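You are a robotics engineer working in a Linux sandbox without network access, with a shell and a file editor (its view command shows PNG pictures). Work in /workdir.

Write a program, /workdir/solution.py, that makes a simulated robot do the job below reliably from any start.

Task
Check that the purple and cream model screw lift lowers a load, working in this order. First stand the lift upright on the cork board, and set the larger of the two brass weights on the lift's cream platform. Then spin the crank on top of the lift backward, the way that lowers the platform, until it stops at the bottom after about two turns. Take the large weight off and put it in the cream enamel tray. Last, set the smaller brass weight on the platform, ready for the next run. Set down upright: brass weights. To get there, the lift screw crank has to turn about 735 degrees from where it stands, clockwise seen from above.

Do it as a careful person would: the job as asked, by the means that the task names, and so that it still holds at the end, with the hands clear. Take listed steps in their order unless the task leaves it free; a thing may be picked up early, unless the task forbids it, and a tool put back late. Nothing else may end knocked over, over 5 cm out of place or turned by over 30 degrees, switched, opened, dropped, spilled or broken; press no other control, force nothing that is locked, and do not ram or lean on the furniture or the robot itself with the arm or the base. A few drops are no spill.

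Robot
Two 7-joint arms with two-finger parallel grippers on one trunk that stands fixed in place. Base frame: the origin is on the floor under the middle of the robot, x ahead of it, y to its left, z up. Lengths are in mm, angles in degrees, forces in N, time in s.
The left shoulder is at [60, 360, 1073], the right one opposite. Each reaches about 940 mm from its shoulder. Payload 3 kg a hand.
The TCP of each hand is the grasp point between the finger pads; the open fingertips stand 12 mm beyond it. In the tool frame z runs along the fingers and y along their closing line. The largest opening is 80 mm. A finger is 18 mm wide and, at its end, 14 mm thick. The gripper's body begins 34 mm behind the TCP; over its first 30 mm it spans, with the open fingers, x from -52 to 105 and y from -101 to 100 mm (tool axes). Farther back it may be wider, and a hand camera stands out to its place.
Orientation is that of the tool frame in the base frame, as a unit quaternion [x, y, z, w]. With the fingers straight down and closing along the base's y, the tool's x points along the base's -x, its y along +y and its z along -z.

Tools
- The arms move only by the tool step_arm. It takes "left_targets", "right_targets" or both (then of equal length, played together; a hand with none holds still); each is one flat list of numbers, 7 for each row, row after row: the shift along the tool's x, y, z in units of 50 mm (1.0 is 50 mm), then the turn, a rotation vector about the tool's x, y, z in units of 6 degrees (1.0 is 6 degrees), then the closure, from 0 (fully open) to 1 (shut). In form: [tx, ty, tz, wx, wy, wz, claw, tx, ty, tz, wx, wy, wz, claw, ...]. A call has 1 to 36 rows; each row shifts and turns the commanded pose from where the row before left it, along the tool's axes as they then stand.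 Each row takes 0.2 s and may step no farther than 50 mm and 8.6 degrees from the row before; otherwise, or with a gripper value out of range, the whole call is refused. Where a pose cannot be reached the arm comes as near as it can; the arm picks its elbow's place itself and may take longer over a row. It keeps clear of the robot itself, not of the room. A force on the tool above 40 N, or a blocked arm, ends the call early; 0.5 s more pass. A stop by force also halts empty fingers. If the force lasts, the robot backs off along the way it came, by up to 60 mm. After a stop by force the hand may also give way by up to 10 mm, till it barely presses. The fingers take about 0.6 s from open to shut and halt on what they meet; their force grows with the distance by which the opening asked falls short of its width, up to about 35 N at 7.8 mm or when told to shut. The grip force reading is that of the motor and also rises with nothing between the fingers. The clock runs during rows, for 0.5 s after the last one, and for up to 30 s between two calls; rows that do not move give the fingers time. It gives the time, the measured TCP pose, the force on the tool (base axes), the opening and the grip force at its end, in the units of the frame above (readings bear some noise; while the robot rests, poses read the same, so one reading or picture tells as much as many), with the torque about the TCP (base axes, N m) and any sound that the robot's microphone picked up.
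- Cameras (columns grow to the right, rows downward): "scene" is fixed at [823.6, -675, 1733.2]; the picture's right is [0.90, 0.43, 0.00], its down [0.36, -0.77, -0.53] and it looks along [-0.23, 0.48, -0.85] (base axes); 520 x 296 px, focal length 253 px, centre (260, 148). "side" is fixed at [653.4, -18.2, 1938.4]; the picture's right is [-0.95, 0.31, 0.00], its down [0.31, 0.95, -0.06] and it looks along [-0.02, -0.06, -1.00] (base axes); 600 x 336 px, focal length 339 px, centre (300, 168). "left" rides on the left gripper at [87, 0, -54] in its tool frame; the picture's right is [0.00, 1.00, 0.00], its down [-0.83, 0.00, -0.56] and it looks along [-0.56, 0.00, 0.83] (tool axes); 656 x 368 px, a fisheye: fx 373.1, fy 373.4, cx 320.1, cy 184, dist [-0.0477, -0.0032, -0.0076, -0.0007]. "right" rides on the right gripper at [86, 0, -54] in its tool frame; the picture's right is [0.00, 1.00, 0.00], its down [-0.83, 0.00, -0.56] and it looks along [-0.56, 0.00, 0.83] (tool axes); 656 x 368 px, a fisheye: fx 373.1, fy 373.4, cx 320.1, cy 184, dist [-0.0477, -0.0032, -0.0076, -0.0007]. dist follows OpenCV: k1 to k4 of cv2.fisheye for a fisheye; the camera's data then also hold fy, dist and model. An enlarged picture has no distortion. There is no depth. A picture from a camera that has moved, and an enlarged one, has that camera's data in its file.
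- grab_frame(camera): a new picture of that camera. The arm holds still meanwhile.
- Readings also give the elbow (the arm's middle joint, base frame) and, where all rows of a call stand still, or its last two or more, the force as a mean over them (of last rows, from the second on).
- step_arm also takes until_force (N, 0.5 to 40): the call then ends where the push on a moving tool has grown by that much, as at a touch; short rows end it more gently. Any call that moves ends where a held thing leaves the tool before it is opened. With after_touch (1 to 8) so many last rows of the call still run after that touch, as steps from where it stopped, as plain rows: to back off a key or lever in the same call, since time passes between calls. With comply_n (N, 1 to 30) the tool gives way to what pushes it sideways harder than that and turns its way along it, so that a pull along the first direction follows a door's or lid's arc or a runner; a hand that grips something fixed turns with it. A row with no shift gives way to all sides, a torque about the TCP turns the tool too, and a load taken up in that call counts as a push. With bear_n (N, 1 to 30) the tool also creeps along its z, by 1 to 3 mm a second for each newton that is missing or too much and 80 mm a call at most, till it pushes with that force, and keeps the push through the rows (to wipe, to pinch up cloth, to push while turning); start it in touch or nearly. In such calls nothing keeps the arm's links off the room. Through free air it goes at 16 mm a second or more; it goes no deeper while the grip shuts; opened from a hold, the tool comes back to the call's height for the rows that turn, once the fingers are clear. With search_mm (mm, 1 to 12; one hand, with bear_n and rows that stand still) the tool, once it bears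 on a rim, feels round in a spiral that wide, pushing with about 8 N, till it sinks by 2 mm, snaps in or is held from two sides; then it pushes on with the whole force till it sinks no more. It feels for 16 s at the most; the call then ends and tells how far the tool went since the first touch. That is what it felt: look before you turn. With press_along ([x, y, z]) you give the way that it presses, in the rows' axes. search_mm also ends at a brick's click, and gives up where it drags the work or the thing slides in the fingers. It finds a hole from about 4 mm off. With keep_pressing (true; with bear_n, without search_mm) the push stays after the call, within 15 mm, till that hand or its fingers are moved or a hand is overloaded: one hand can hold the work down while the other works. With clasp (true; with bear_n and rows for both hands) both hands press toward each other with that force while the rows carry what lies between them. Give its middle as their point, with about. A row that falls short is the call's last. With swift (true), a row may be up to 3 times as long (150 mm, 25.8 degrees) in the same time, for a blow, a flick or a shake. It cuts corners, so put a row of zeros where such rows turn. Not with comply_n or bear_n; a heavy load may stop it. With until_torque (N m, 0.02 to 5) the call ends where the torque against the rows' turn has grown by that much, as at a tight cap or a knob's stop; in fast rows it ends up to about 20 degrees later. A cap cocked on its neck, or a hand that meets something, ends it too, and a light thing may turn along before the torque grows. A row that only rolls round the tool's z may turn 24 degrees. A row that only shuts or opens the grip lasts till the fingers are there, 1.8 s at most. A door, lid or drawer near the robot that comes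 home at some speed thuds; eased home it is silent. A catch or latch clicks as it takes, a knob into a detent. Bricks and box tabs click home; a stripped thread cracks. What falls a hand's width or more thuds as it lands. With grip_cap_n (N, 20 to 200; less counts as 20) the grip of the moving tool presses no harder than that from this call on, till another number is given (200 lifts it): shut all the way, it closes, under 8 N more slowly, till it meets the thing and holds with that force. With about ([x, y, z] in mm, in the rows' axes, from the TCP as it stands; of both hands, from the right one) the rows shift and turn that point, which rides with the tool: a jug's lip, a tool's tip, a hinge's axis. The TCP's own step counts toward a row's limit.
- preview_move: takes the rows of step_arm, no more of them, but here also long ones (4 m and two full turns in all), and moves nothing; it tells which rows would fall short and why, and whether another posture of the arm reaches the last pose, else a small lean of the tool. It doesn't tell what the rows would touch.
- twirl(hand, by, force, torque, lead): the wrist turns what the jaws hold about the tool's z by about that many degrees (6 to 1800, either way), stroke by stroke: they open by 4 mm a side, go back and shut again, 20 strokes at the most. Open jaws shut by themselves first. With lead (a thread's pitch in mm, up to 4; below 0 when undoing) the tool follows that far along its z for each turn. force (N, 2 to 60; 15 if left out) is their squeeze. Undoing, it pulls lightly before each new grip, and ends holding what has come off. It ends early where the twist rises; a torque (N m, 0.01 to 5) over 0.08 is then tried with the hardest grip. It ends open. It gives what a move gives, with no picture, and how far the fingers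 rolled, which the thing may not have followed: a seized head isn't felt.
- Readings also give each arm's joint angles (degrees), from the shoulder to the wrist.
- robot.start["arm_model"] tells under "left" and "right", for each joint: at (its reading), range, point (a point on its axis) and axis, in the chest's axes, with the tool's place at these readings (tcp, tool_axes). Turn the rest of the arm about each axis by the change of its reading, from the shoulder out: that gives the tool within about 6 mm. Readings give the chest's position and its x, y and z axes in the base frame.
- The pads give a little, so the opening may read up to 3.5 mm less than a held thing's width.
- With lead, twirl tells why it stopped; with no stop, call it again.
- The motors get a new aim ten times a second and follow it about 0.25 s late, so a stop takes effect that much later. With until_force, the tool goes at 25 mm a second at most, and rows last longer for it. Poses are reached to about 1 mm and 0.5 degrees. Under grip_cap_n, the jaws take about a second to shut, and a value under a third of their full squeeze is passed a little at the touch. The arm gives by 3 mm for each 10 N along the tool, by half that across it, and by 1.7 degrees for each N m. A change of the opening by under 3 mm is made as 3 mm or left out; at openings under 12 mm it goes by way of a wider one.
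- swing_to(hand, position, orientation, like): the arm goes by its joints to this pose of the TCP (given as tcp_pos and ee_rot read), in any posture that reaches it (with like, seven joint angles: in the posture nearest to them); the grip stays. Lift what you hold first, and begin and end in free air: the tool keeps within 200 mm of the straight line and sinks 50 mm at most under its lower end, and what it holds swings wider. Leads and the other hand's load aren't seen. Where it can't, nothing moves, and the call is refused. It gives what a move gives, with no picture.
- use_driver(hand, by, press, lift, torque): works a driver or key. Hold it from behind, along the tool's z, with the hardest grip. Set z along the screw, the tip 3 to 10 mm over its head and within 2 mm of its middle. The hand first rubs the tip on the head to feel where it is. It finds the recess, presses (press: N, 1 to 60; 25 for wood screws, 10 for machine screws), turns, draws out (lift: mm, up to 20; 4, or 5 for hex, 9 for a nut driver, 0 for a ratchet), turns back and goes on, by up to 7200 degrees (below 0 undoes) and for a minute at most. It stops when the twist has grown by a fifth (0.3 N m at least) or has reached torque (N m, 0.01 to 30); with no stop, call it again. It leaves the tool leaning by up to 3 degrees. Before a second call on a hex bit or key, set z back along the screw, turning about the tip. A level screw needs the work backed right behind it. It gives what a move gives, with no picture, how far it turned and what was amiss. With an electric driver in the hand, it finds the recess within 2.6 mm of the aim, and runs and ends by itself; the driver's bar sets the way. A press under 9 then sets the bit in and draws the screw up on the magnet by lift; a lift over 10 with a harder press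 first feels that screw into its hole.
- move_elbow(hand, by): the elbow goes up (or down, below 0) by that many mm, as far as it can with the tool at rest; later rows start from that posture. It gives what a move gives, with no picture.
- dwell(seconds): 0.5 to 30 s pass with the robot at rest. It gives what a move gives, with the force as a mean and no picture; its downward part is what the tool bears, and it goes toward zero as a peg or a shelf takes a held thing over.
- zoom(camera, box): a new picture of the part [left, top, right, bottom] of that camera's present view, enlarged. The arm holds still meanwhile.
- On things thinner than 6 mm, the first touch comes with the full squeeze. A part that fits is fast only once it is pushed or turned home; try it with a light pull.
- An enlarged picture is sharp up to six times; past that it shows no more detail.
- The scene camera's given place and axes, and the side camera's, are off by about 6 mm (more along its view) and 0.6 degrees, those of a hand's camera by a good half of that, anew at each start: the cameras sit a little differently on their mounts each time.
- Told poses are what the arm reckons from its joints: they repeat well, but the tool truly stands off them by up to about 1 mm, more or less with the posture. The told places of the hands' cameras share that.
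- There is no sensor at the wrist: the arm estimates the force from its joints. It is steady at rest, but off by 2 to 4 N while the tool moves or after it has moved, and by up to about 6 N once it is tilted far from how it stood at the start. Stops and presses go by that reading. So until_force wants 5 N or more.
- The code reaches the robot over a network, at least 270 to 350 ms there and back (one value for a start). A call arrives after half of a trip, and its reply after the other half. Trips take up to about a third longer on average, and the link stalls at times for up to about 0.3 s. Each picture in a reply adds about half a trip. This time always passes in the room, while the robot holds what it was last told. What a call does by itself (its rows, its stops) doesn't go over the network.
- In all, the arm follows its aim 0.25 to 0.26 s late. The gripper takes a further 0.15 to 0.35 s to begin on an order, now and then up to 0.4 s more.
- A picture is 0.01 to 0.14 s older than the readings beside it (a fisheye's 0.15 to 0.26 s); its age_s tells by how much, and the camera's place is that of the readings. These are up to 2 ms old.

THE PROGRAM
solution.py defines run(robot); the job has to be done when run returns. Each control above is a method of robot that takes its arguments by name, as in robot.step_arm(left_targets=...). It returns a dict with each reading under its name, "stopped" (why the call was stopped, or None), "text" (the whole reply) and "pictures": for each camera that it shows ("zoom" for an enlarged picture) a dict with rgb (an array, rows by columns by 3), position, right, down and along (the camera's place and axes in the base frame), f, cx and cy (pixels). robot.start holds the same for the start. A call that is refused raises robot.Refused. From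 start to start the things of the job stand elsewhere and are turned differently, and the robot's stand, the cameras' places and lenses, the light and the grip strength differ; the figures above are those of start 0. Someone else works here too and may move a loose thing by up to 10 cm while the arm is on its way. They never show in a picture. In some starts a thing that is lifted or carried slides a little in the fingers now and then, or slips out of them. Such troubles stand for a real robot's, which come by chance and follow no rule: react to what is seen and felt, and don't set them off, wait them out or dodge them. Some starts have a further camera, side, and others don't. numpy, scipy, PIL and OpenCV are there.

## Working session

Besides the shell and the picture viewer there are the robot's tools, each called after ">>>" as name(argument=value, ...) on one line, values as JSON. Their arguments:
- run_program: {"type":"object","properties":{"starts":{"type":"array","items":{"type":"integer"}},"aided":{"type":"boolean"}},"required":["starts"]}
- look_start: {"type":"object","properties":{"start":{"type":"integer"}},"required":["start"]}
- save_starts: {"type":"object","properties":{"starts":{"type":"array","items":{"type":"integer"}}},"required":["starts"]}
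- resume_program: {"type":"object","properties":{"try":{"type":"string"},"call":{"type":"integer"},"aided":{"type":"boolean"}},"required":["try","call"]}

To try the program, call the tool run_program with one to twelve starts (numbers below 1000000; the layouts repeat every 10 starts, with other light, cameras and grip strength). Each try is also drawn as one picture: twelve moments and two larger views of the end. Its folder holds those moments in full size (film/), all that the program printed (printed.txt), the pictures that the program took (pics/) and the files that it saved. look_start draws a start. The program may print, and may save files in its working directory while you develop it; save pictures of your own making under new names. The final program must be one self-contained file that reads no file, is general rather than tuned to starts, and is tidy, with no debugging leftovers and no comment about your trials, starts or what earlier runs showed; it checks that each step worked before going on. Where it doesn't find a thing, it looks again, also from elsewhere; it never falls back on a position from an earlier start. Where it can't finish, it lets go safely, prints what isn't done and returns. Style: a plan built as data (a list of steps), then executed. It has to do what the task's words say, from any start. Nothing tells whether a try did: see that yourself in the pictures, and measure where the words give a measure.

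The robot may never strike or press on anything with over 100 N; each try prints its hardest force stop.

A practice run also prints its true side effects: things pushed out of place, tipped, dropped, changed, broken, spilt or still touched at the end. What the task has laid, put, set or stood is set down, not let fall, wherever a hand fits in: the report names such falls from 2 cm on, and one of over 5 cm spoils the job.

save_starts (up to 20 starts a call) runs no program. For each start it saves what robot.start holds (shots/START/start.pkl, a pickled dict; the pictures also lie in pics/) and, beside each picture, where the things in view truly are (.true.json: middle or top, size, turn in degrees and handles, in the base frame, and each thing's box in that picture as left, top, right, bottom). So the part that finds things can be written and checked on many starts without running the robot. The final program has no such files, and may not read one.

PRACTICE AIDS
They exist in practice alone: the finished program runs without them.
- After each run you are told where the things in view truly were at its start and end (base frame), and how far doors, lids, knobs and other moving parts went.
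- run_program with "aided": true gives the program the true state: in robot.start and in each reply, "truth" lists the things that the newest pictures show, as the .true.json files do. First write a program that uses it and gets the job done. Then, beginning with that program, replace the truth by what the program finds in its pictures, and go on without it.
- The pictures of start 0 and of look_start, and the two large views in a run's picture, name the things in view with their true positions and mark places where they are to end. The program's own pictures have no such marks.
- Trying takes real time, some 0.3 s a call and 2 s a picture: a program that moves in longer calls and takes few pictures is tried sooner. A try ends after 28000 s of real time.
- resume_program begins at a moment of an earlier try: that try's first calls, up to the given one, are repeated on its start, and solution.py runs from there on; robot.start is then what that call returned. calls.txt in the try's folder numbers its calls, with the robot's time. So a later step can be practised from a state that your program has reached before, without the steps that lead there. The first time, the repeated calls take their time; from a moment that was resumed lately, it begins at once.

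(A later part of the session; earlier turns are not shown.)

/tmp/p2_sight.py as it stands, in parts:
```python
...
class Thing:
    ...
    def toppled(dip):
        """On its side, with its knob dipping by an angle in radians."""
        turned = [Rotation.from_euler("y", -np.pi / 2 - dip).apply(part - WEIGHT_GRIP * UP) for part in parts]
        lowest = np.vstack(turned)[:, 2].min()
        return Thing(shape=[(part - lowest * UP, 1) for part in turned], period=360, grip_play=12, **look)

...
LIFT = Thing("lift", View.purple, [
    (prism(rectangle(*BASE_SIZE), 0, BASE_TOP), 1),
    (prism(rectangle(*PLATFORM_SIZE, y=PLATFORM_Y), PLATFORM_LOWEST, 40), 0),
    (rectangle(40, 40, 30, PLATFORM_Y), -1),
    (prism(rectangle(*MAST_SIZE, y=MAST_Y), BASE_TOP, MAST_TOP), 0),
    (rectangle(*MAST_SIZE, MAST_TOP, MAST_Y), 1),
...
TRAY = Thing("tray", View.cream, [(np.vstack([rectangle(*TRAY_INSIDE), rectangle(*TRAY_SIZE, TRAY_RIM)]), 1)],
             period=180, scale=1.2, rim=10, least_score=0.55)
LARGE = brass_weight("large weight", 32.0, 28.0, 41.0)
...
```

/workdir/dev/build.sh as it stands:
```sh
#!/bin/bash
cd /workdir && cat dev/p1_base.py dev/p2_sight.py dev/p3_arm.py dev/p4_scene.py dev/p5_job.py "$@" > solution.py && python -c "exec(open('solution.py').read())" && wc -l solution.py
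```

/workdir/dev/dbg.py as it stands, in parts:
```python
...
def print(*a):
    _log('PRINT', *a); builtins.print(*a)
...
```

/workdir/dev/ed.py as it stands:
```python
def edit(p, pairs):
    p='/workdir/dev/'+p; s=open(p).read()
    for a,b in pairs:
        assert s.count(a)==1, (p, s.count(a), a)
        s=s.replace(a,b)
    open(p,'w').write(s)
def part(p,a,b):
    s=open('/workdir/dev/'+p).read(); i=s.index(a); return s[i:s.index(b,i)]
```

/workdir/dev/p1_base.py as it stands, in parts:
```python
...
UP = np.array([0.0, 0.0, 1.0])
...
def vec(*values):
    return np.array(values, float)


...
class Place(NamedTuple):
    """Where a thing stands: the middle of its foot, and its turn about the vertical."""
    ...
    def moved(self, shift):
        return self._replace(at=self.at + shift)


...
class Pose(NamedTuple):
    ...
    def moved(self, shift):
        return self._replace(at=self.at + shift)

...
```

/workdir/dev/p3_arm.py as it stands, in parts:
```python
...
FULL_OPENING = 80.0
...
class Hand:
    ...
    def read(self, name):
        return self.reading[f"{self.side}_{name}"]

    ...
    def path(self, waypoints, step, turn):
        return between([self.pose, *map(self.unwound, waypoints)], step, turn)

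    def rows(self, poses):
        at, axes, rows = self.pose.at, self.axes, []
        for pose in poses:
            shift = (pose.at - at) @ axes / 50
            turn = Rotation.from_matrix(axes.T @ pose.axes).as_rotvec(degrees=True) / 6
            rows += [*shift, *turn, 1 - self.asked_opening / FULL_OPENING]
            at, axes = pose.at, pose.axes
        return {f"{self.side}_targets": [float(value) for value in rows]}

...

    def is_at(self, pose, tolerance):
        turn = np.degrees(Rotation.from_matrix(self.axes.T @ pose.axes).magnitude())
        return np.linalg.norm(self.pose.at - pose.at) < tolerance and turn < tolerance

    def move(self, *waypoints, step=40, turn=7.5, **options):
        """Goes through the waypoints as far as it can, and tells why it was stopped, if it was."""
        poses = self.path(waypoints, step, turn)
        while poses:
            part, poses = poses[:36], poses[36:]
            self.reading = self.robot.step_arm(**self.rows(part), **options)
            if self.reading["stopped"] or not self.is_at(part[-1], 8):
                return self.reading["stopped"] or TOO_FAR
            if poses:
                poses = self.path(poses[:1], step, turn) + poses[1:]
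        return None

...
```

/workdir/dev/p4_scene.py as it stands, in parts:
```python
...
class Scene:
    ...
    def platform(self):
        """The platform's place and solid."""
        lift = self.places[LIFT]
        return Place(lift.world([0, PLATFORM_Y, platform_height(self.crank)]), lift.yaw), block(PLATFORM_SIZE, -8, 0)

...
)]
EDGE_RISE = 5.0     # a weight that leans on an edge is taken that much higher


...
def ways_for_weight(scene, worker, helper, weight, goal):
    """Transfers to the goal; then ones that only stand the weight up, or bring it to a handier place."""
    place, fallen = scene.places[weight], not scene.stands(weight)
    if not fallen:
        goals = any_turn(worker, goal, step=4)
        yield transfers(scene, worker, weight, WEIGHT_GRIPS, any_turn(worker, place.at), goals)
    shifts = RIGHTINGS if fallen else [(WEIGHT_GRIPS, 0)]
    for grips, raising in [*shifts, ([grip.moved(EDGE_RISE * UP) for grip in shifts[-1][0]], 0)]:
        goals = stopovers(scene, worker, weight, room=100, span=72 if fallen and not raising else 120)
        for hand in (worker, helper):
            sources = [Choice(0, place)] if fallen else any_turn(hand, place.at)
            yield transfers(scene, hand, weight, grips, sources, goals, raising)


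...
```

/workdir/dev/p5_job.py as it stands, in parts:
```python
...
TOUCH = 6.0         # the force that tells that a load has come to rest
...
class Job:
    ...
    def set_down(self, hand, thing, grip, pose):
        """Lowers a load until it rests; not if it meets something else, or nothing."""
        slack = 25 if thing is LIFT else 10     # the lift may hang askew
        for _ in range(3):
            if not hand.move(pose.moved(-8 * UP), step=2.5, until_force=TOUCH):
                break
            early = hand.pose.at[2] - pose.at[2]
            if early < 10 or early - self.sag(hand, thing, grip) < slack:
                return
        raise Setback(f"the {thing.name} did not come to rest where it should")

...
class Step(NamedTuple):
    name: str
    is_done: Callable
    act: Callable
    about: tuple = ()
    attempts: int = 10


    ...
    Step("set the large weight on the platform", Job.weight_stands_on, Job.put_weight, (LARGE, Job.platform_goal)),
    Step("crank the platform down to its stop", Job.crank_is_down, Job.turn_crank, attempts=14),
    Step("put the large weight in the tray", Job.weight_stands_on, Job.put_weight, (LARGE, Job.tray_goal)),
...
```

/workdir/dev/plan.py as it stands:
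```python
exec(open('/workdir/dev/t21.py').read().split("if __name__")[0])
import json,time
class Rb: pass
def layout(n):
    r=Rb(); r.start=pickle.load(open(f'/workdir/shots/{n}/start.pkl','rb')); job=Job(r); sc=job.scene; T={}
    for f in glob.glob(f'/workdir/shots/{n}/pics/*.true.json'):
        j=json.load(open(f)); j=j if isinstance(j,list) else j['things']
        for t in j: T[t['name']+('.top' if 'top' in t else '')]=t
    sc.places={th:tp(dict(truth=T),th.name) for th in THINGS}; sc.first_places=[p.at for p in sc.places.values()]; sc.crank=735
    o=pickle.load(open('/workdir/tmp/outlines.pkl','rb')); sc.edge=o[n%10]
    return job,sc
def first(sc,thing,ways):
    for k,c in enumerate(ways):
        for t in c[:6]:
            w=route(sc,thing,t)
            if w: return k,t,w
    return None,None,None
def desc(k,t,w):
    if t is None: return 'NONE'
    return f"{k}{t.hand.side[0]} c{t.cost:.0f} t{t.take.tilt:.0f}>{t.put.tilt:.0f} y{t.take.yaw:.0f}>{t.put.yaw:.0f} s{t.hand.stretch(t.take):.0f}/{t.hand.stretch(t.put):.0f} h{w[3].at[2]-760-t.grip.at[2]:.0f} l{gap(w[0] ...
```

View /tmp/o.png

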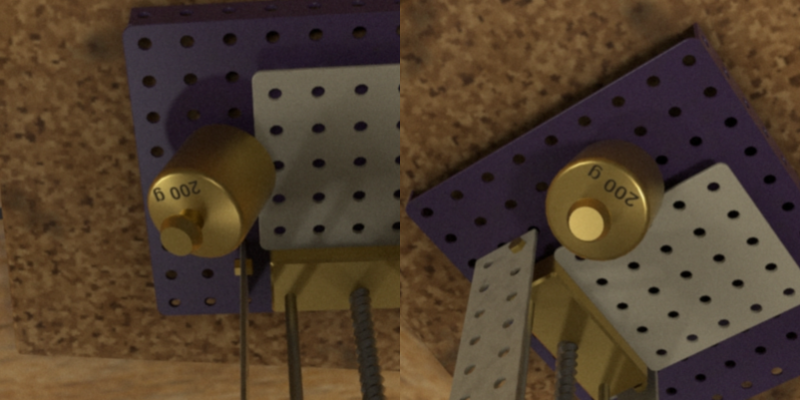

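```bash
cd /workdir; python - <<'E'
exec(open('dev/ed.py').read())
edit('p4_scene.py', [
('''EDGE_RISE = 5.0     # a weight that leans on an edge is taken that much higher
''','''EDGE_RISES = (5, 10)    # a weight that leans on an edge is taken so much higher
'''),
('''    for grips, raising in [*shifts, ([grip.moved(EDGE_RISE * UP) for grip in shifts[-1][0]], 0)]:
''','''    higher = [([grip.moved(rise * UP) for grip in shifts[-1][0]], 0) for rise in EDGE_RISES]
    for grips, raising in shifts + higher:
'''),
])
E
cat > /tmp/a.py <<'E'
exec(open('dev/plan.py').read())
job,sc=layout(0); sc.crank=0
sc.places[LIFT]=Place(vec(673,-121,768),-98); sc.places[LARGE]=Place(vec(664.2,-165,780.3),132.2); sc.postures[LARGE]=LARGE.toppled[0]
k,t,w=first(sc,LARGE,ways_for_weight(sc,job.right,job.left,LARGE,sc.places[TRAY].at+3*UP)); print(desc(k,t,w), t and t.grip)
sc.places[LARGE]=Place(vec(660,-165,780.3)); sc.postures[LARGE]=LARGE
k,t,w=first(sc,LARGE,ways_for_weight(sc,job.right,job.left,LARGE,sc.places[TRAY].at+3*UP)); print(desc(k,t,w), t and t.grip)
job,sc=layout(6)
sc.places[LIFT]=Place(vec(761.5,-12.6,768),-74.9); sc.places[LARGE]=Place(vec(659.4,-89.5,760))
k,t,w=first(sc,LARGE,ways_for_weight(sc,job.right,job.left,LARGE,sc.platform()[0].at)); print(desc(k,t,w), t and t.grip)
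E
python /tmp/a.py; n=$(grep -n "did not come to rest" runs/012_start142/log.txt | head -1 | cut -d: -f1); sed -n "$((n-30)),$((n+50))p" runs/012_start142/log.txt | grep -v "sight\|fit_lift\|route\|transfers\|confirm\|crank_tr" | cut -c1-190
```

```text
8r c25 t27>27 y27>-45 s479/441 h40 l0 e0 minx630 Pose(at=array([ 0.,  0., 28.]), yaw=255, tilt=27)
3r c26 t27>27 y66>0 s499/423 h28 l70 e0 minx630 Pose(at=array([ 0.,  0., 23.]), yaw=0, tilt=27)
3r c10 t0>0 y24>11 s576/530 h28 l0 e0 minx659 Pose(at=array([ 0.,  0., 23.]), yaw=0, tilt=0)
[ 70  141.4]   find  right lift -> ([ 847.4 -109.3  767.8] -21.4) 
[ 74  149.6]   find  right large weight -> ([ 817.2 -217.7  760. ] 0.0) 5.7s
[ 75  149.6] carry  large weight T16.0 right g([ 0.  0. 23.] 0.0 0.0) take([ 817.2 -217.7  783. ] 34.6 0.0) put([ 690. -300.  783.] 5.4 0.0) z811
[ 78  165.4]    arm right 4 {'until_force': 10} stop: - [817.4, -217.9, 838.0] F [-0.7, -0.6, 1.3] o 52.0 J [ -2  60  22  63 -21  61 -16] 
[ 80  169.1]    arm right 4 {'until_force': 10} stop: - [817.4, -218.0, 783.1] F [0.5, -0.2, 0.7] o 52.0 J [ -2  66  20  61 -22  57 -16] 
[ 82  172.3]    arm right 3 {} stop: - [817.2, -217.5, 783.4] F [0.5, -0.8, 2.8] o 31.5 J [ -1  66  20  60 -22  58 -15] 
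[ 83  173.8]    TRUTH large brass weight [814.0, -220.0, 788.0] -> [813.0, -221.0, 809.0] -121.0 tilt 1
[ 84  173.8]   sag large weight 0.91 [0. 0. 4.]
[ 85  176.5]    TRUTH large brass weight [813.0, -221.0, 809.0] -> [750.0, -261.0, 817.0] -135.0 tilt 1
[ 86  176.5]   sag large weight 0.84 [0. 0. 4.]
[ 87  179.1]    TRUTH large brass weight [750.0, -261.0, 816.0] -> [686.0, -300.0, 815.0] -150.0 tilt 0
[ 88  179.1]   sag large weight 0.89 [0. 0. 4.]
[ 90  180.9]   sag large weight 0.88 [0. 0. 4.]
[ 91  185.4]    TRUTH large brass weight [686.0, -300.0, 816.0] -> [686.0, -300.0, 780.0] -150.0 tilt 1
[ 91  185.4]    arm right 15 {'until_force': 6.0} stop: - [690.1, -299.2, 775.6] F [-0.7, -0.2, -2.7] o 31.5 J [-11  42  16 106 -19  34  12] 
[ 92  186.9]    TRUTH large brass weight [686.0, -300.0, 780.0] -> [686.0, -300.0, 780.0] -150.0 tilt 0
[ 92  186.9]    arm right 3 {} stop: - [689.9, -299.4, 775.5] F [-1.0, -0.2, -1.8] o 31.5 J [-11  42  16 106 -19  34  12] 
[ 93  186.9]   sag large weight 0.55 [0. 0. 4.]
[ 94  190.8]    TRUTH large brass weight [686.0, -300.0, 780.0] -> [814.0, -220.0, 801.0] -121.0 tilt 0
[ 94  190.8] PRINT Setback in 'set the large weight on the platform': the large weight did not come to rest where it should
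[ 94  190.8] stand_clear 
[ 95  192.2]    arm right 3 {} stop: - [817.0, -217.4, 796.3] F [-1.0, 0.2, -2.6] o 31.5 J [ -2  64  20  61 -22  58 -15] 
[ 96  194.8]    TRUTH large brass weight [814.0, -220.0, 801.0] -> [814.0, -220.0, 788.0] -121.0 tilt 0
[ 96  194.8]    arm right 36 {'until_force': 6.0} stop: stopped in row 8 (right hand): the force on the tool changed by as much as  [817.5, -217.3, 783.4] F [-0.1, -0.9, -0.5] o 31.5 J [ -1 
[101  206.1]   find  right lift -> ([ 847.1 -108.5  768.3] -21.3) 
[105  214.5]   find  right large weight -> ([ 818.5 -218.9  760. ] 0.0) 4.4s
[106  214.5] carry  large weight T16.4 right g([ 0.  0. 23.] 0.0 0.0) take([ 818.5 -218.9  783. ] 34.5 0.0) put([ 690. -300.  783.] 5.4 0.0) z811
[109  229.4]    arm right 5 {'until_force': 10} stop: - [818.7, -219.1, 837.4] F [-0.5, -0.8, 0.4] o 51.5 J [ -1  60  19  62 -19  61 -16] 
[111  233.1]    arm right 4 {'until_force': 10} stop: - [818.4, -218.9, 783.4] F [-0.7, -1.5, 0.0] o 51.5 J [  0  66  18  60 -20  58 -16] 
[113  236.2]    TRUTH large brass weight [814.0, -220.0, 788.0] -> [815.0, -221.0, 788.0] -120.0 tilt 1
[113  236.2]    arm right 3 {} stop: - [818.3, -219.0, 783.3] F [-0.3, -1.3, -0.3] o 31.5 J [  0  66  18  60 -20  58 -16] 
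[114  237.7]    TRUTH large brass weight [815.0, -221.0, 788.0] -> [815.0, -222.0, 810.0] -120.0 tilt 1
[115  237.7]   sag large weight 0.92 [0. 0. 4.]
[116  240.4]    TRUTH large brass weight [815.0, -222.0, 809.0] -> [751.0, -260.0, 816.0] -134.0 tilt 1
[117  240.4]   sag large weight 0.85 [0. 0. 4.]
[118  242.8]    TRUTH large brass weight [751.0, -260.0, 816.0] -> [686.0, -301.0, 815.0] -149.0 tilt 1
[119  242.8]   sag large weight 0.90 [0. 0. 4.]
[121  244.5]   sag large weight 0.89 [0. 0. 4.]
[122  249.1]    TRUTH large brass weight [686.0, -301.0, 816.0] -> [686.0, -300.0, 780.0] -149.0 tilt 1
[122  249.1]    arm right 15 {'until_force': 6.0} stop: - [689.5, -299.9, 775.6] F [-0.8, 0.2, -1.1] o 31.5 J [ -8  41  14 107 -16  34  11] 
[123  250.6]    arm right 3 {} stop: - [689.5, -299.8, 775.6] F [-1.1, -0.1, -0.7] o 31.5 J [ -8  41  14 107 -16  33  11] 
[124  250.6]   sag large weight 0.52 [0. 0. 0.]
[125  254.5]    TRUTH large brass weight [686.0, -300.0, 780.0] -> [816.0, -220.0, 801.0] -120.0 tilt 1
[125  254.5] PRINT Setback in 'set the large weight on the platform': the large weight did not come to rest where it should
[125  254.5] stand_clear 
[126  256.0]    arm right 3 {} stop: - [819.0, -217.7, 796.6] F [-0.9, -0.7, -2.1] o 31.5 J [  0  64  18  61 -19  58 -16] 
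[127  258.5]    TRUTH large brass weight [816.0, -220.0, 802.0] -> [816.0, -220.0, 788.0] -120.0 tilt 0
[127  258.5]    arm right 36 {'until_force': 6.0} stop: stopped in row 8 (right hand): the force on the tool changed by as much as  [819.2, -217.9, 783.3] F [-1.1, -1.0, -0.4] o 31.5 J [  0 
[132  268.9]   find  right lift -> ([ 846.9 -108.2  767.4] -21.3) 
[136  276.4]   find  right large weight -> ([ 820.4 -219.1  760. ] 0.0) 3.5s
[137  276.4] carry  large weight T17.2 right g([ 0.  0. 23.] 0.0 14.0) take([ 820.4 -219.1  783. ] 82.5 14.0) put([ 690. -300.  783.] 5.4 14.0) z811
```

```bash
cd /workdir; python - <<'E'
exec(open('dev/ed.py').read())
edit('p3_arm.py', [
(part('p3_arm.py','    def rows(self','    def is_at'), '''    def rows(self, poses, most_turn):
        """The poses as steps in the tool's axes; what a step may not turn is left to the next."""
        at, axes, rows = self.pose.at, self.axes, []
        for pose in poses:
            turn = Rotation.from_matrix(axes.T @ pose.axes).as_rotvec(degrees=True)
            turn *= most_turn / max(np.linalg.norm(turn), most_turn)
            rows += [*(pose.at - at) @ axes / 50, *turn / 6, 1 - self.asked_opening / FULL_OPENING]
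            at, axes = pose.at, axes @ Rotation.from_rotvec(turn, degrees=True).as_matrix()
        return {f"{self.side}_targets": [float(value) for value in rows]}

    def reaches(self, *waypoints):
        rows = self.rows(self.path(waypoints, 1000, 120), most_turn=180)
        return "fall short" not in self.robot.preview_move(**rows)["text"]

'''),
('self.robot.step_arm(**self.rows(part), **options)','self.robot.step_arm(**self.rows(part, most_turn=8.5), **options)'),
])
edit('p5_job.py', [
('if not hand.move(pose.moved(-8 * UP), step=2.5, until_force=TOUCH):','if not hand.move(pose.moved(-14 * UP), step=2.5, until_force=TOUCH):'),
('    attempts: int = 10\n','    attempts: int = 16\n'),
('Job.turn_crank, attempts=14),','Job.turn_crank),'),
])
E
dev/build.sh; awk 'length>120' solution.py; python -m pyflakes solution.py 2>&1 | head; python - <<'E'
import re
s=open('/workdir/solution.py').read()
names=set(re.findall(r'def (\w+)',s))|set(re.findall(r'\b([A-Z][A-Z_]{2,})\b',s))
print([n for n in names if len(re.findall(r'\b'+n+r'\b',s))<2])
E
```

```text
1434 solution.py
python3.13: No module named pyflakes
['MORPH_OPEN', 'TCP', 'TM_CCORR', 'MORPH_ELLIPSE', 'LMEDS', 'INTER_LINEAR']
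```

>>> run_program(starts=[1000,1001,1002,1003,1004,1005,1006,1007,1008,1009])

```text
start 1000: the program ran to its end; ended at 620 s after 312 calls; force stops 1, the hardest at 40 N; side effects: none; picture: runs/013_start1000/film.png
truly, at the start (base frame, mm): model screw lift middle [710.0, 232.0, 831.0], turned -76.0 degrees; cork work board top [672.0, -121.0, 768.0], turned 75.0 degrees; large brass weight middle [619.0, -361.0, 780.0], turned 64.0 degrees; lift deck top [699.0, 229.0, 798.0], turned -76.0 degrees; lift screw crank middle [753.0, 229.0, 878.0], turned to 734.8 degrees (shut 0.0, open 2160.0); enamel parts tray top [808.0, -458.0, 763.0], turned -84.0 degrees; small brass weight middle [716.0, 86.0, 778.0], turned -66.0 degrees; lift platform middle [723.0, 235.0, 797.0], slid to 16.3 (shut 0.0, open 49.0); cork work board middle [672.0, -121.0, 764.0], turned 76.0 degrees
truly, at the end (base frame, mm): model screw lift middle [679.0, -119.0, 839.0], turned -101.0 degrees; cork work board top [672.0, -121.0, 768.0], turned 75.0 degrees; large brass weight middle [809.0, -458.0, 784.0], turned 60.0 degrees; lift deck top [668.0, -117.0, 789.0], turned -101.0 degrees; lift screw crank middle [712.0, -140.0, 886.0], turned to -0.0 degrees (shut 0.0, open 2160.0); enamel parts tray top [808.0, -458.0, 763.0], turned -84.0 degrees; small brass weight middle [665.0, -118.0, 807.0], turned -86.0 degrees
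truly, parts that move: lift screw crank turns from 0 (shut) to 2160 (open) degrees: 734.8 at the start, -0 to 734.8 on the way, -0 at the end; lift platform slides from 0 (shut) to 49 (open) mm: 16.3 at the start, -0 to 16.3 on the way, -0 at the end; electric motor reversing lever turns from 0 (shut) to 28 (open) degrees: 0 at the start, 0 to 0 on the way, 0 at the end; outer terminal nut turns from 0 (shut) to 360 (open) degrees: -0 at the start, -0 to -0 on the way, -0 at the end; outer terminal nut neck slides from 0 (shut) to 1 (open) mm: 0 at the start, 0 to 0 on the way, 0 at the end; electric motor shaft turns from 0 (shut) to 360 (open) degrees: 0 at the start, 0 to 0 on the way, 0 at the end; inner terminal nut turns from 0 (shut) to 360 (open) degrees: 0 at the start, 0 to 0 on the way, 0 at the end; inner terminal nut neck slides from 0 (shut) to 1 (open) mm: 0 at the start, 0 to 0 on the way, 0 at the end
Setback in 'stand the lift on the cork board': the left hand did not arrive (stopped in row 3 (left hand): the force on the tool passed its limit at 40 N (the readings are from after the stop); the commanded pose is now the measured one)
Setback in 'stand the lift on the cork board': the left hand did not arrive (stopped in row 4 (left hand): the held thing left the tool; the commanded pose is now the measured one)
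Setback in 'stand the lift on the cork board': the left hand did not arrive (stopped in row 4 (left hand): the force on the tool changed by as much as was asked; the commanded pose now lies on the row's line, as far along as the tool got)
Setback in 'stand the lift on the cork board': the left hand did not arrive (stopped in row 4 (left hand): the force on the tool changed by as much as was asked; the commanded pose now lies on the row's line, as far along as the tool got)
Setback in 'stand the lift on the cork board': the left hand did not arrive (stopped in row 6 (left hand): the held thing left the tool; the commanded pose is now the measured one)
Setback in 'stand the lift on the cork board': the lift is no longer where it was
All steps are done.

start 1001: the program ran to its end; ended at 428 s after 212 calls; force stops 0; side effects: none; picture: runs/013_start1001/film.png
truly, at the start (base frame, mm): model screw lift middle [661.0, 183.0, 831.0], turned 31.0 degrees; cork work board top [796.0, -77.0, 768.0], turned 3.0 degrees; large brass weight middle [602.0, -414.0, 780.0], turned 102.0 degrees; lift deck top [667.0, 174.0, 798.0], turned 31.0 degrees; lift screw crank middle [651.0, 225.0, 878.0], turned to 734.8 degrees (shut 0.0, open 2160.0); enamel parts tray top [863.0, -316.0, 763.0], turned -77.0 degrees; small brass weight middle [717.0, -253.0, 778.0], turned 30.0 degrees; lift platform middle [654.0, 194.0, 797.0], slid to 16.3 (shut 0.0, open 49.0); cork work board middle [796.0, -77.0, 764.0], turned 4.0 degrees; enamel parts tray middle [863.0, -316.0, 772.0], turned -75.0 degrees; electric motor shaft middle [884.0, 243.0, 792.0], turned to 0.0 degrees (shut 0.0, open 360.0); electric motor reversing lever middle [892.0, 171.0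, 799.0], turned to 0.0 degrees (shut 0.0, open 28.0); electric motor middle [896.0, 215.0, 792.0], turned -90.0 degrees; medium perforated strip middle [815.0, 400.0, 761.0], turned -86.0 degrees
truly, at the end (base frame, mm): model screw lift middle [780.0, -70.0, 839.0], turned -16.0 degrees; cork work board top [796.0, -77.0, 768.0], turned 3.0 degrees; large brass weight middle [865.0, -317.0, 784.0], turned 120.0 degrees; lift deck top [777.0, -81.0, 789.0], turned -16.0 degrees; lift screw crank middle [803.0, -39.0, 886.0], turned to -0.0 degrees (shut 0.0, open 2160.0); enamel parts tray top [863.0, -316.0, 763.0], turned -77.0 degrees; small brass weight middle [777.0, -84.0, 807.0], turned 97.0 degrees
truly, parts that move: lift screw crank turns from 0 (shut) to 2160 (open) degrees: 734.8 at the start, 0 to 734.8 on the way, -0 at the end; lift platform slides from 0 (shut) to 49 (open) mm: 16.3 at the start, -0 to 16.3 on the way, -0 at the end; electric motor shaft turns from 0 (shut) to 360 (open) degrees: 0 at the start, 0 to 0 on the way, 0 at the end; electric motor reversing lever turns from 0 (shut) to 28 (open) degrees: 0 at the start, 0 to 0 on the way, 0 at the end; outer terminal nut turns from 0 (shut) to 360 (open) degrees: -0 at the start, -0 to -0 on the way, -0 at the end; outer terminal nut neck slides from 0 (shut) to 1 (open) mm: 0 at the start, 0 to 0 on the way, 0 at the end; inner terminal nut turns from 0 (shut) to 360 (open) degrees: 0 at the start, 0 to 0 on the way, 0 at the end; inner terminal nut neck slides from 0 (shut) to 1 (open) mm: 0 at the start, 0 to 0 on the way, 0 at the end
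All steps are done.

start 1002: the program ran to its end; ended at 630 s after 313 calls; force stops 0; side effects: none; picture: runs/013_start1002/film.png
truly, at the start (base frame, mm): model screw lift middle [660.0, 90.0, 831.0], turned -87.0 degrees; cork work board top [850.0, -100.0, 768.0], turned -91.0 degrees; large brass weight middle [791.0, -277.0, 780.0], turned -164.0 degrees; lift deck top [649.0, 89.0, 798.0], turned -87.0 degrees; lift screw crank middle [701.0, 79.0, 878.0], turned to 734.8 degrees (shut 0.0, open 2160.0); enamel parts tray top [717.0, -442.0, 763.0], turned -3.0 degrees; small brass weight middle [720.0, -83.0, 778.0], turned -60.0 degrees; enamel parts tray middle [717.0, -442.0, 772.0], turned -1.0 degrees; lift platform middle [673.0, 91.0, 797.0], slid to 16.3 (shut 0.0, open 49.0); cork work board middle [850.0, -100.0, 764.0], turned -90.0 degrees
truly, at the end (base frame, mm): model screw lift middle [844.0, -105.0, 839.0], turned -32.0 degrees; cork work board top [850.0, -101.0, 768.0], turned -91.0 degrees; large brass weight middle [717.0, -441.0, 784.0], turned -129.0 degrees; lift deck top [838.0, -114.0, 789.0], turned -32.0 degrees; lift screw crank middle [875.0, -81.0, 886.0], turned to -0.0 degrees (shut 0.0, open 2160.0); enamel parts tray top [717.0, -442.0, 763.0], turned -3.0 degrees; small brass weight middle [836.0, -116.0, 807.0], turned -74.0 degrees; enamel parts tray middle [717.0, -442.0, 772.0], turned -1.0 degrees
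truly, parts that move: lift screw crank turns from 0 (shut) to 2160 (open) degrees: 734.8 at the start, -0 to 734.8 on the way, -0 at the end; lift platform slides from 0 (shut) to 49 (open) mm: 16.3 at the start, -0 to 16.3 on the way, -0 at the end; electric motor shaft turns from 0 (shut) to 360 (open) degrees: 0 at the start, 0 to 0 on the way, 0 at the end; electric motor reversing lever turns from 0 (shut) to 28 (open) degrees: 0 at the start, 0 to 0 on the way, 0 at the end; outer terminal nut neck slides from 0 (shut) to 1 (open) mm: 0 at the start, 0 to 0 on the way, 0 at the end; outer terminal nut turns from 0 (shut) to 360 (open) degrees: -0 at the start, -0 to -0 on the way, -0 at the end; inner terminal nut neck slides from 0 (shut) to 1 (open) mm: 0 at the start, 0 to 0 on the way, 0 at the end; inner terminal nut turns from 0 (shut) to 360 (open) degrees: 0 at the start, 0 to 0 on the way, 0 at the end
Setback in 'stand the lift on the cork board': the left hand did not arrive (stopped in row 6 (left hand): the held thing left the tool; the commanded pose is now the measured one)
Setback in 'stand the lift on the cork board': the lift has slid in the fingers
Setback in 'stand the lift on the cork board': the lift is no longer where it was
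Setback in 'set the small weight on the platform': the right hand did not arrive (stopped in row 9 (right hand): the held thing left the tool; the commanded pose is now the measured one)
All steps are done.

start 1003: the program ran to its end; ended at 443 s after 211 calls; force stops 0; side effects: none; picture: runs/013_start1003/film.png
truly, at the start (base frame, mm): model screw lift middle [676.0, 264.0, 831.0], turned 125.0 degrees; cork work board top [689.0, -26.0, 768.0], turned -175.0 degrees; large brass weight middle [638.0, -477.0, 780.0], turned -139.0 degrees; lift deck top [685.0, 270.0, 798.0], turned 125.0 degrees; lift screw crank middle [635.0, 251.0, 878.0], turned to 734.8 degrees (shut 0.0, open 2160.0); enamel parts tray top [766.0, -295.0, 763.0], turned -140.0 degrees; small brass weight middle [497.0, -158.0, 778.0], turned -141.0 degrees; lift platform middle [665.0, 256.0, 797.0], slid to 16.3 (shut 0.0, open 49.0); cork work board middle [689.0, -26.0, 764.0], turned -174.0 degrees; enamel parts tray middle [766.0, -295.0, 772.0], turned -138.0 degrees; electric motor shaft middle [834.0, 293.0, 792.0], turned to 0.0 degrees (shut 0.0, open 360.0); electric motor reversing lever middle [842.0, 221.0, 799.0], turned to 0.0 degrees (shut 0.0, open 28.0); electric motor middle [847.0, 265.0, 792.0], turned -90.0 degrees
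truly, at the end (base frame, mm): model screw lift middle [673.0, -24.0, 839.0], turned -5.0 degrees; cork work board top [689.0, -26.0, 768.0], turned -175.0 degrees; large brass weight middle [766.0, -295.0, 784.0], turned -163.0 degrees; lift deck top [672.0, -35.0, 789.0], turned -5.0 degrees; lift screw crank middle [691.0, 12.0, 886.0], turned to -0.0 degrees (shut 0.0, open 2160.0); enamel parts tray top [766.0, -295.0, 763.0], turned -140.0 degrees; small brass weight middle [671.0, -37.0, 807.0], turned -82.0 degrees; enamel parts tray middle [766.0, -295.0, 772.0], turned -138.0 degrees
truly, parts that move: lift screw crank turns from 0 (shut) to 2160 (open) degrees: 734.8 at the start, 0 to 734.8 on the way, -0 at the end; lift platform slides from 0 (shut) to 49 (open) mm: 16.3 at the start, -0 to 16.3 on the way, -0 at the end; electric motor shaft turns from 0 (shut) to 360 (open) degrees: 0 at the start, 0 to 0 on the way, 0 at the end; electric motor reversing lever turns from 0 (shut) to 28 (open) degrees: 0 at the start, 0 to 0 on the way, 0 at the end; nickel motor reversing lever turns from 0 (shut) to 24 (open) degrees: -0 at the start, -0 to -0 on the way, -0 at the end; nickel motor brake lever turns from 0 (shut) to 20 (open) degrees: -0 at the start, -0 to -0 on the way, -0 at the end; outer terminal nut turns from 0 (shut) to 360 (open) degrees: -0 at the start, -0 to -0 on the way, -0 at the end; outer terminal nut neck slides from 0 (shut) to 1 (open) mm: 0 at the start, 0 to 0 on the way, 0 at the end
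All steps are done.

start 1004: the program ran to its end; ended at 448 s after 218 calls; force stops 0; side effects: none; picture: runs/013_start1004/film.png
truly, at the start (base frame, mm): model screw lift middle [762.0, 252.0, 831.0], turned -19.0 degrees; cork work board top [808.0, 2.0, 768.0], turned -85.0 degrees; large brass weight middle [554.0, -161.0, 780.0], turned 54.0 degrees; lift deck top [758.0, 241.0, 798.0], turned -19.0 degrees; lift screw crank middle [788.0, 286.0, 878.0], turned to 734.8 degrees (shut 0.0, open 2160.0); enamel parts tray top [630.0, -424.0, 763.0], turned 126.0 degrees; small brass weight middle [614.0, 37.0, 778.0], turned 155.0 degrees; lift platform middle [766.0, 264.0, 797.0], slid to 16.3 (shut 0.0, open 49.0); medium perforated strip middle [815.0, 450.0, 761.0], turned -86.0 degrees; electric motor shaft middle [884.0, 293.0, 792.0], turned to 0.0 degrees (shut 0.0, open 360.0); cork work board middle [808.0, 2.0, 764.0], turned -84.0 degrees; enamel parts tray middle [630.0, -424.0, 772.0], turned 128.0 degrees; electric motor middle [897.0, 265.0, 792.0], turned -90.0 degrees; electric motor reversing lever middle [892.0, 221.0, 799.0], turned to 0.0 degrees (shut 0.0, open 28.0); brass flywheel middle [845.0, 580.0, 764.0], turned -90.0 degrees
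truly, at the end (base frame, mm): model screw lift middle [806.0, -2.0, 839.0], turned -96.0 degrees; cork work board top [808.0, 2.0, 768.0], turned -85.0 degrees; large brass weight middle [630.0, -425.0, 784.0], turned 46.0 degrees; lift deck top [795.0, -1.0, 789.0], turned -96.0 degrees; lift screw crank middle [841.0, -20.0, 886.0], turned to -0.0 degrees (shut 0.0, open 2160.0); enamel parts tray top [630.0, -424.0, 763.0], turned 126.0 degrees; small brass weight middle [792.0, -1.0, 807.0], turned 113.0 degrees; enamel parts tray middle [630.0, -424.0, 772.0], turned 128.0 degrees
truly, parts that move: lift screw crank turns from 0 (shut) to 2160 (open) degrees: 734.8 at the start, -0 to 734.8 on the way, -0 at the end; lift platform slides from 0 (shut) to 49 (open) mm: 16.3 at the start, -0 to 16.3 on the way, -0 at the end; electric motor shaft turns from 0 (shut) to 360 (open) degrees: 0 at the start, 0 to 0 on the way, 0 at the end; electric motor reversing lever turns from 0 (shut) to 28 (open) degrees: 0 at the start, 0 to 0 on the way, 0 at the end; nickel motor reversing lever turns from 0 (shut) to 24 (open) degrees: -0 at the start, -0 to -0 on the way, -0 at the end; nickel motor brake lever turns from 0 (shut) to 20 (open) degrees: -0 at the start, -0 to -0 on the way, -0 at the end; outer terminal nut turns from 0 (shut) to 360 (open) degrees: -0 at the start, -0 to -0 on the way, -0 at the end; outer terminal nut neck slides from 0 (shut) to 1 (open) mm: 0 at the start, 0 to 0 on the way, 0 at the end
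All steps are done.

start 1005: the program ran to its end; ended at 447 s after 217 calls; force stops 0; side effects: none; picture: runs/013_start1005/film.png
truly, at the start (base frame, mm): model screw lift middle [678.0, 186.0, 831.0], turned -145.0 degrees; cork work board top [799.0, -39.0, 768.0], turned -174.0 degrees; large brass weight middle [613.0, -132.0, 780.0], turned 143.0 degrees; lift deck top [672.0, 195.0, 798.0], turned -145.0 degrees; lift screw crank middle [690.0, 145.0, 878.0], turned to 734.8 degrees (shut 0.0, open 2160.0); enamel parts tray top [657.0, -418.0, 763.0], turned 113.0 degrees; small brass weight middle [556.0, -33.0, 778.0], turned -83.0 degrees; enamel parts tray middle [657.0, -418.0, 772.0], turned 115.0 degrees; lift platform middle [685.0, 175.0, 797.0], slid to 16.3 (shut 0.0, open 49.0); cork work board middle [799.0, -39.0, 764.0], turned -173.0 degrees; hand tachometer middle [855.0, -426.0, 772.0], turned 78.0 degrees
truly, at the end (base frame, mm): model screw lift middle [775.0, -31.0, 839.0], turned -80.0 degrees; cork work board top [799.0, -39.0, 768.0], turned -174.0 degrees; large brass weight middle [658.0, -416.0, 784.0], turned 112.0 degrees; lift deck top [765.0, -33.0, 789.0], turned -80.0 degrees; lift screw crank middle [814.0, -39.0, 886.0], turned to 0.0 degrees (shut 0.0, open 2160.0); enamel parts tray top [657.0, -418.0, 763.0], turned 113.0 degrees; small brass weight middle [762.0, -34.0, 807.0], turned -108.0 degrees; enamel parts tray middle [657.0, -418.0, 772.0], turned 115.0 degrees
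truly, parts that move: lift screw crank turns from 0 (shut) to 2160 (open) degrees: 734.8 at the start, 0 to 734.9 on the way, 0 at the end; lift platform slides from 0 (shut) to 49 (open) mm: 16.3 at the start, -0 to 16.3 on the way, -0 at the end; electric motor reversing lever turns from 0 (shut) to 28 (open) degrees: 0 at the start, 0 to 0 on the way, 0 at the end; electric motor shaft turns from 0 (shut) to 360 (open) degrees: 0 at the start, 0 to 0 on the way, 0 at the end; smooth black clockwork motor drive shaft turns from 0 (shut) to 360 (open) degrees: 0 at the start, 0 to 0 on the way, 0 at the end; outer terminal nut turns from 0 (shut) to 360 (open) degrees: -0 at the start, -0 to -0 on the way, -0 at the end; outer terminal nut neck slides from 0 (shut) to 1 (open) mm: 0 at the start, 0 to 0 on the way, 0 at the end; nickel motor reversing lever turns from 0 (shut) to 24 (open) degrees: -0 at the start, -0 to -0 on the way, -0 at the end
All steps are done.

start 1006: the program ran to its end; ended at 423 s after 213 calls; force stops 0; side effects: none; picture: runs/013_start1006/film.png
truly, at the start (base frame, mm): model screw lift middle [574.0, 268.0, 831.0], turned -59.0 degrees; cork work board top [760.0, -13.0, 768.0], turned -84.0 degrees; large brass weight middle [612.0, -297.0, 780.0], turned 75.0 degrees; lift deck top [565.0, 262.0, 798.0], turned -59.0 degrees; lift screw crank middle [616.0, 277.0, 878.0], turned to 734.8 degrees (shut 0.0, open 2160.0); enamel parts tray top [636.0, -398.0, 763.0], turned -173.0 degrees; small brass weight middle [604.0, -129.0, 778.0], turned 64.0 degrees; lift platform middle [585.0, 275.0, 797.0], slid to 16.3 (shut 0.0, open 49.0); medium perforated strip middle [765.0, 450.0, 761.0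], turned -86.0 degrees; electric motor shaft middle [834.0, 293.0, 792.0], turned to 0.0 degrees (shut 0.0, open 360.0); electric motor middle [846.0, 265.0, 792.0], turned -90.0 degrees; cork work board middle [760.0, -13.0, 764.0], turned -83.0 degrees; electric motor reversing lever middle [842.0, 221.0, 799.0], turned to 0.0 degrees (shut 0.0, open 28.0)
truly, at the end (base frame, mm): model screw lift middle [760.0, -15.0, 839.0], turned -74.0 degrees; cork work board top [760.0, -13.0, 768.0], turned -84.0 degrees; large brass weight middle [637.0, -398.0, 784.0], turned 57.0 degrees; lift deck top [749.0, -18.0, 789.0], turned -74.0 degrees; lift screw crank middle [799.0, -18.0, 886.0], turned to -0.0 degrees (shut 0.0, open 2160.0); enamel parts tray top [636.0, -398.0, 763.0], turned -173.0 degrees; small brass weight middle [747.0, -20.0, 807.0], turned 59.0 degrees; enamel parts tray middle [636.0, -398.0, 772.0], turned -171.0 degrees; medium perforated strip middle [765.0, 450.0, 761.0], turned -86.0 degrees
truly, parts that move: lift screw crank turns from 0 (shut) to 2160 (open) degrees: 734.8 at the start, 0 to 735.1 on the way, -0 at the end; lift platform slides from 0 (shut) to 49 (open) mm: 16.3 at the start, -0 to 16.3 on the way, -0 at the end; electric motor shaft turns from 0 (shut) to 360 (open) degrees: 0 at the start, 0 to 0 on the way, 0 at the end; electric motor reversing lever turns from 0 (shut) to 28 (open) degrees: 0 at the start, 0 to 0 on the way, 0 at the end; outer terminal nut turns from 0 (shut) to 360 (open) degrees: -0 at the start, -0 to -0 on the way, -0 at the end; outer terminal nut neck slides from 0 (shut) to 1 (open) mm: 0 at the start, 0 to 0 on the way, 0 at the end; smooth black clockwork motor drive shaft turns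 from 0 (shut) to 360 (open) degrees: 0 at the start, 0 to 0 on the way, 0 at the end; inner terminal nut turns from 0 (shut) to 360 (open) degrees: 0 at the start, 0 to 0 on the way, 0 at the end
All steps are done.

start 1007: the program ran to its end; ended at 437 s after 212 calls; force stops 0; side effects: none; picture: runs/013_start1007/film.png
truly, at the start (base frame, mm): model screw lift middle [653.0, 229.0, 831.0], turned -65.0 degrees; cork work board top [736.0, -59.0, 768.0], turned 86.0 degrees; large brass weight middle [777.0, -244.0, 780.0], turned -37.0 degrees; lift deck top [643.0, 224.0, 798.0], turned -65.0 degrees; lift screw crank middle [695.0, 234.0, 878.0], turned to 734.8 degrees (shut 0.0, open 2160.0); enamel parts tray top [667.0, -409.0, 763.0], turned -50.0 degrees; small brass weight middle [560.0, -42.0, 778.0], turned -88.0 degrees; lift platform middle [665.0, 235.0, 797.0], slid to 16.3 (shut 0.0, open 49.0); cork work board middle [736.0, -59.0, 764.0], turned 87.0 degrees; enamel parts tray middle [667.0, -409.0, 772.0], turned -48.0 degrees; electric motor shaft middle [884.0, 293.0, 792.0], turned to 0.0 degrees (shut 0.0, open 360.0); electric motor reversing lever middle [892.0, 221.0, 799.0], turned to 0.0 degrees (shut 0.0, open 28.0); electric motor middle [896.0, 265.0, 792.0], turned -90.0 degrees; medium perforated strip middle [815.0, 450.0, 761.0], turned -86.0 degrees
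truly, at the end (base frame, mm): model screw lift middle [738.0, -32.0, 839.0], turned -91.0 degrees; cork work board top [736.0, -59.0, 768.0], turned 86.0 degrees; large brass weight middle [668.0, -407.0, 784.0], turned -26.0 degrees; lift deck top [727.0, -32.0, 789.0], turned -91.0 degrees; lift screw crank middle [775.0, -46.0, 886.0], turned to -0.0 degrees (shut 0.0, open 2160.0); enamel parts tray top [667.0, -409.0, 763.0], turned -50.0 degrees; small brass weight middle [724.0, -30.0, 807.0], turned -121.0 degrees; enamel parts tray middle [667.0, -409.0, 772.0], turned -48.0 degrees
truly, parts that move: lift screw crank turns from 0 (shut) to 2160 (open) degrees: 734.8 at the start, 0 to 734.8 on the way, -0 at the end; lift platform slides from 0 (shut) to 49 (open) mm: 16.3 at the start, -0 to 16.3 on the way, -0 at the end; electric motor shaft turns from 0 (shut) to 360 (open) degrees: 0 at the start, 0 to 0 on the way, 0 at the end; electric motor reversing lever turns from 0 (shut) to 28 (open) degrees: 0 at the start, 0 to 0 on the way, 0 at the end; outer terminal nut turns from 0 (shut) to 360 (open) degrees: -0 at the start, -0 to -0 on the way, -0 at the end; outer terminal nut neck slides from 0 (shut) to 1 (open) mm: 0 at the start, 0 to 0 on the way, 0 at the end; inner terminal nut turns from 0 (shut) to 360 (open) degrees: 0 at the start, 0 to 0 on the way, 0 at the end; smooth black clockwork motor drive shaft turns from 0 (shut) to 360 (open) degrees: 0 at the start, 0 to 0 on the way, 0 at the end
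All steps are done.

start 1008: the program ran to its end; ended at 471 s after 228 calls; force stops 0; side effects: none; picture: runs/013_start1008/film.png
truly, at the start (base frame, mm): model screw lift middle [669.0, 314.0, 831.0], turned -79.0 degrees; cork work board top [796.0, -114.0, 768.0], turned 100.0 degrees; large brass weight middle [710.0, -418.0, 780.0], turned 98.0 degrees; lift deck top [658.0, 312.0, 798.0], turned -79.0 degrees; lift screw crank middle [711.0, 309.0, 878.0], turned to 734.8 degrees (shut 0.0, open 2160.0); enamel parts tray top [851.0, -323.0, 763.0], turned -174.0 degrees; small brass weight middle [674.0, -282.0, 778.0], turned -68.0 degrees; lift platform middle [682.0, 316.0, 797.0], slid to 16.3 (shut 0.0, open 49.0); cork work board middle [796.0, -114.0, 764.0], turned 101.0 degrees; enamel parts tray middle [851.0, -323.0, 772.0], turned -172.0 degrees
truly, at the end (base frame, mm): model screw lift middle [789.0, -99.0, 839.0], turned -72.0 degrees; cork work board top [796.0, -114.0, 768.0], turned 100.0 degrees; large brass weight middle [853.0, -324.0, 784.0], turned 55.0 degrees; lift deck top [778.0, -102.0, 789.0], turned -72.0 degrees; lift screw crank middle [828.0, -100.0, 886.0], turned to -0.0 degrees (shut 0.0, open 2160.0); enamel parts tray top [851.0, -323.0, 763.0], turned -174.0 degrees; small brass weight middle [775.0, -104.0, 807.0], turned -56.0 degrees
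truly, parts that move: lift screw crank turns from 0 (shut) to 2160 (open) degrees: 734.8 at the start, 0 to 734.8 on the way, -0 at the end; lift platform slides from 0 (shut) to 49 (open) mm: 16.3 at the start, -0 to 16.3 on the way, -0 at the end; electric motor shaft turns from 0 (shut) to 360 (open) degrees: 0 at the start, 0 to 0 on the way, 0 at the end; electric motor reversing lever turns from 0 (shut) to 28 (open) degrees: 0 at the start, 0 to 0 on the way, 0 at the end; nickel motor reversing lever turns from 0 (shut) to 24 (open) degrees: -0 at the start, -0 to -0 on the way, -0 at the end; nickel motor brake lever turns from 0 (shut) to 20 (open) degrees: -0 at the start, -0 to -0 on the way, -0 at the end; outer terminal nut turns from 0 (shut) to 360 (open) degrees: -0 at the start, -0 to -0 on the way, -0 at the end; smooth black clockwork motor drive shaft turns from 0 (shut) to 360 (open) degrees: 0 at the start, 0 to 0 on the way, 0 at the end
Setback in 'stand the lift on the cork board': the lift is no longer where it was
All steps are done.

start 1009: the program ran to its end; ended at 573 s after 272 calls; force stops 0; side effects: none; picture: runs/013_start1009/film.png
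truly, at the start (base frame, mm): model screw lift middle [644.0, 172.0, 831.0], turned 28.0 degrees; cork work board top [847.0, -45.0, 768.0], turned 11.0 degrees; large brass weight middle [608.0, -285.0, 780.0], turned -22.0 degrees; lift deck top [649.0, 162.0, 798.0], turned 28.0 degrees; lift screw crank middle [637.0, 214.0, 878.0], turned to 734.8 degrees (shut 0.0, open 2160.0); enamel parts tray top [728.0, -329.0, 763.0], turned 70.0 degrees; small brass weight middle [637.0, 17.0, 778.0], turned -72.0 degrees; lift platform middle [638.0, 183.0, 797.0], slid to 16.3 (shut 0.0, open 49.0); enamel parts tray middle [728.0, -329.0, 772.0], turned 72.0 degrees
truly, at the end (base frame, mm): model screw lift middle [807.0, -46.0, 839.0], turned -81.0 degrees; cork work board top [847.0, -45.0, 768.0], turned 11.0 degrees; large brass weight middle [730.0, -329.0, 784.0], turned -4.0 degrees; lift deck top [796.0, -48.0, 789.0], turned -81.0 degrees; lift screw crank middle [846.0, -54.0, 886.0], turned to 0.0 degrees (shut 0.0, open 2160.0); enamel parts tray top [728.0, -329.0, 763.0], turned 70.0 degrees; small brass weight middle [793.0, -48.0, 807.0], turned -94.0 degrees; enamel parts tray middle [728.0, -329.0, 772.0], turned 72.0 degrees
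truly, parts that move: lift screw crank turns from 0 (shut) to 2160 (open) degrees: 734.8 at the start, 0 to 734.9 on the way, 0 at the end; lift platform slides from 0 (shut) to 49 (open) mm: 16.3 at the start, -0 to 16.3 on the way, -0 at the end; electric motor shaft turns from 0 (shut) to 360 (open) degrees: 0 at the start, 0 to 0 on the way, 0 at the end; electric motor reversing lever turns from 0 (shut) to 28 (open) degrees: 0 at the start, 0 to 0 on the way, 0 at the end; outer terminal nut neck slides from 0 (shut) to 1 (open) mm: 0 at the start, 0 to 0 on the way, 0 at the end; outer terminal nut turns from 0 (shut) to 360 (open) degrees: -0 at the start, -0 to -0 on the way, -0 at the end; inner terminal nut neck slides from 0 (shut) to 1 (open) mm: 0 at the start, 0 to 0 on the way, 0 at the end; smooth black clockwork motor drive shaft turns from 0 (shut) to 360 (open) degrees: 0 at the start, 0 to 0 on the way, 0 at the end
Setback in 'stand the lift on the cork board': the lift is no longer where it was
Setback in 'set the large weight on the platform': the right hand did not arrive (stopped in row 7 (right hand): the held thing left the tool; the commanded pose is now the measured one)
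Setback in 'put the large weight in the tray': the large weight has slid in the fingers
All steps are done.
```

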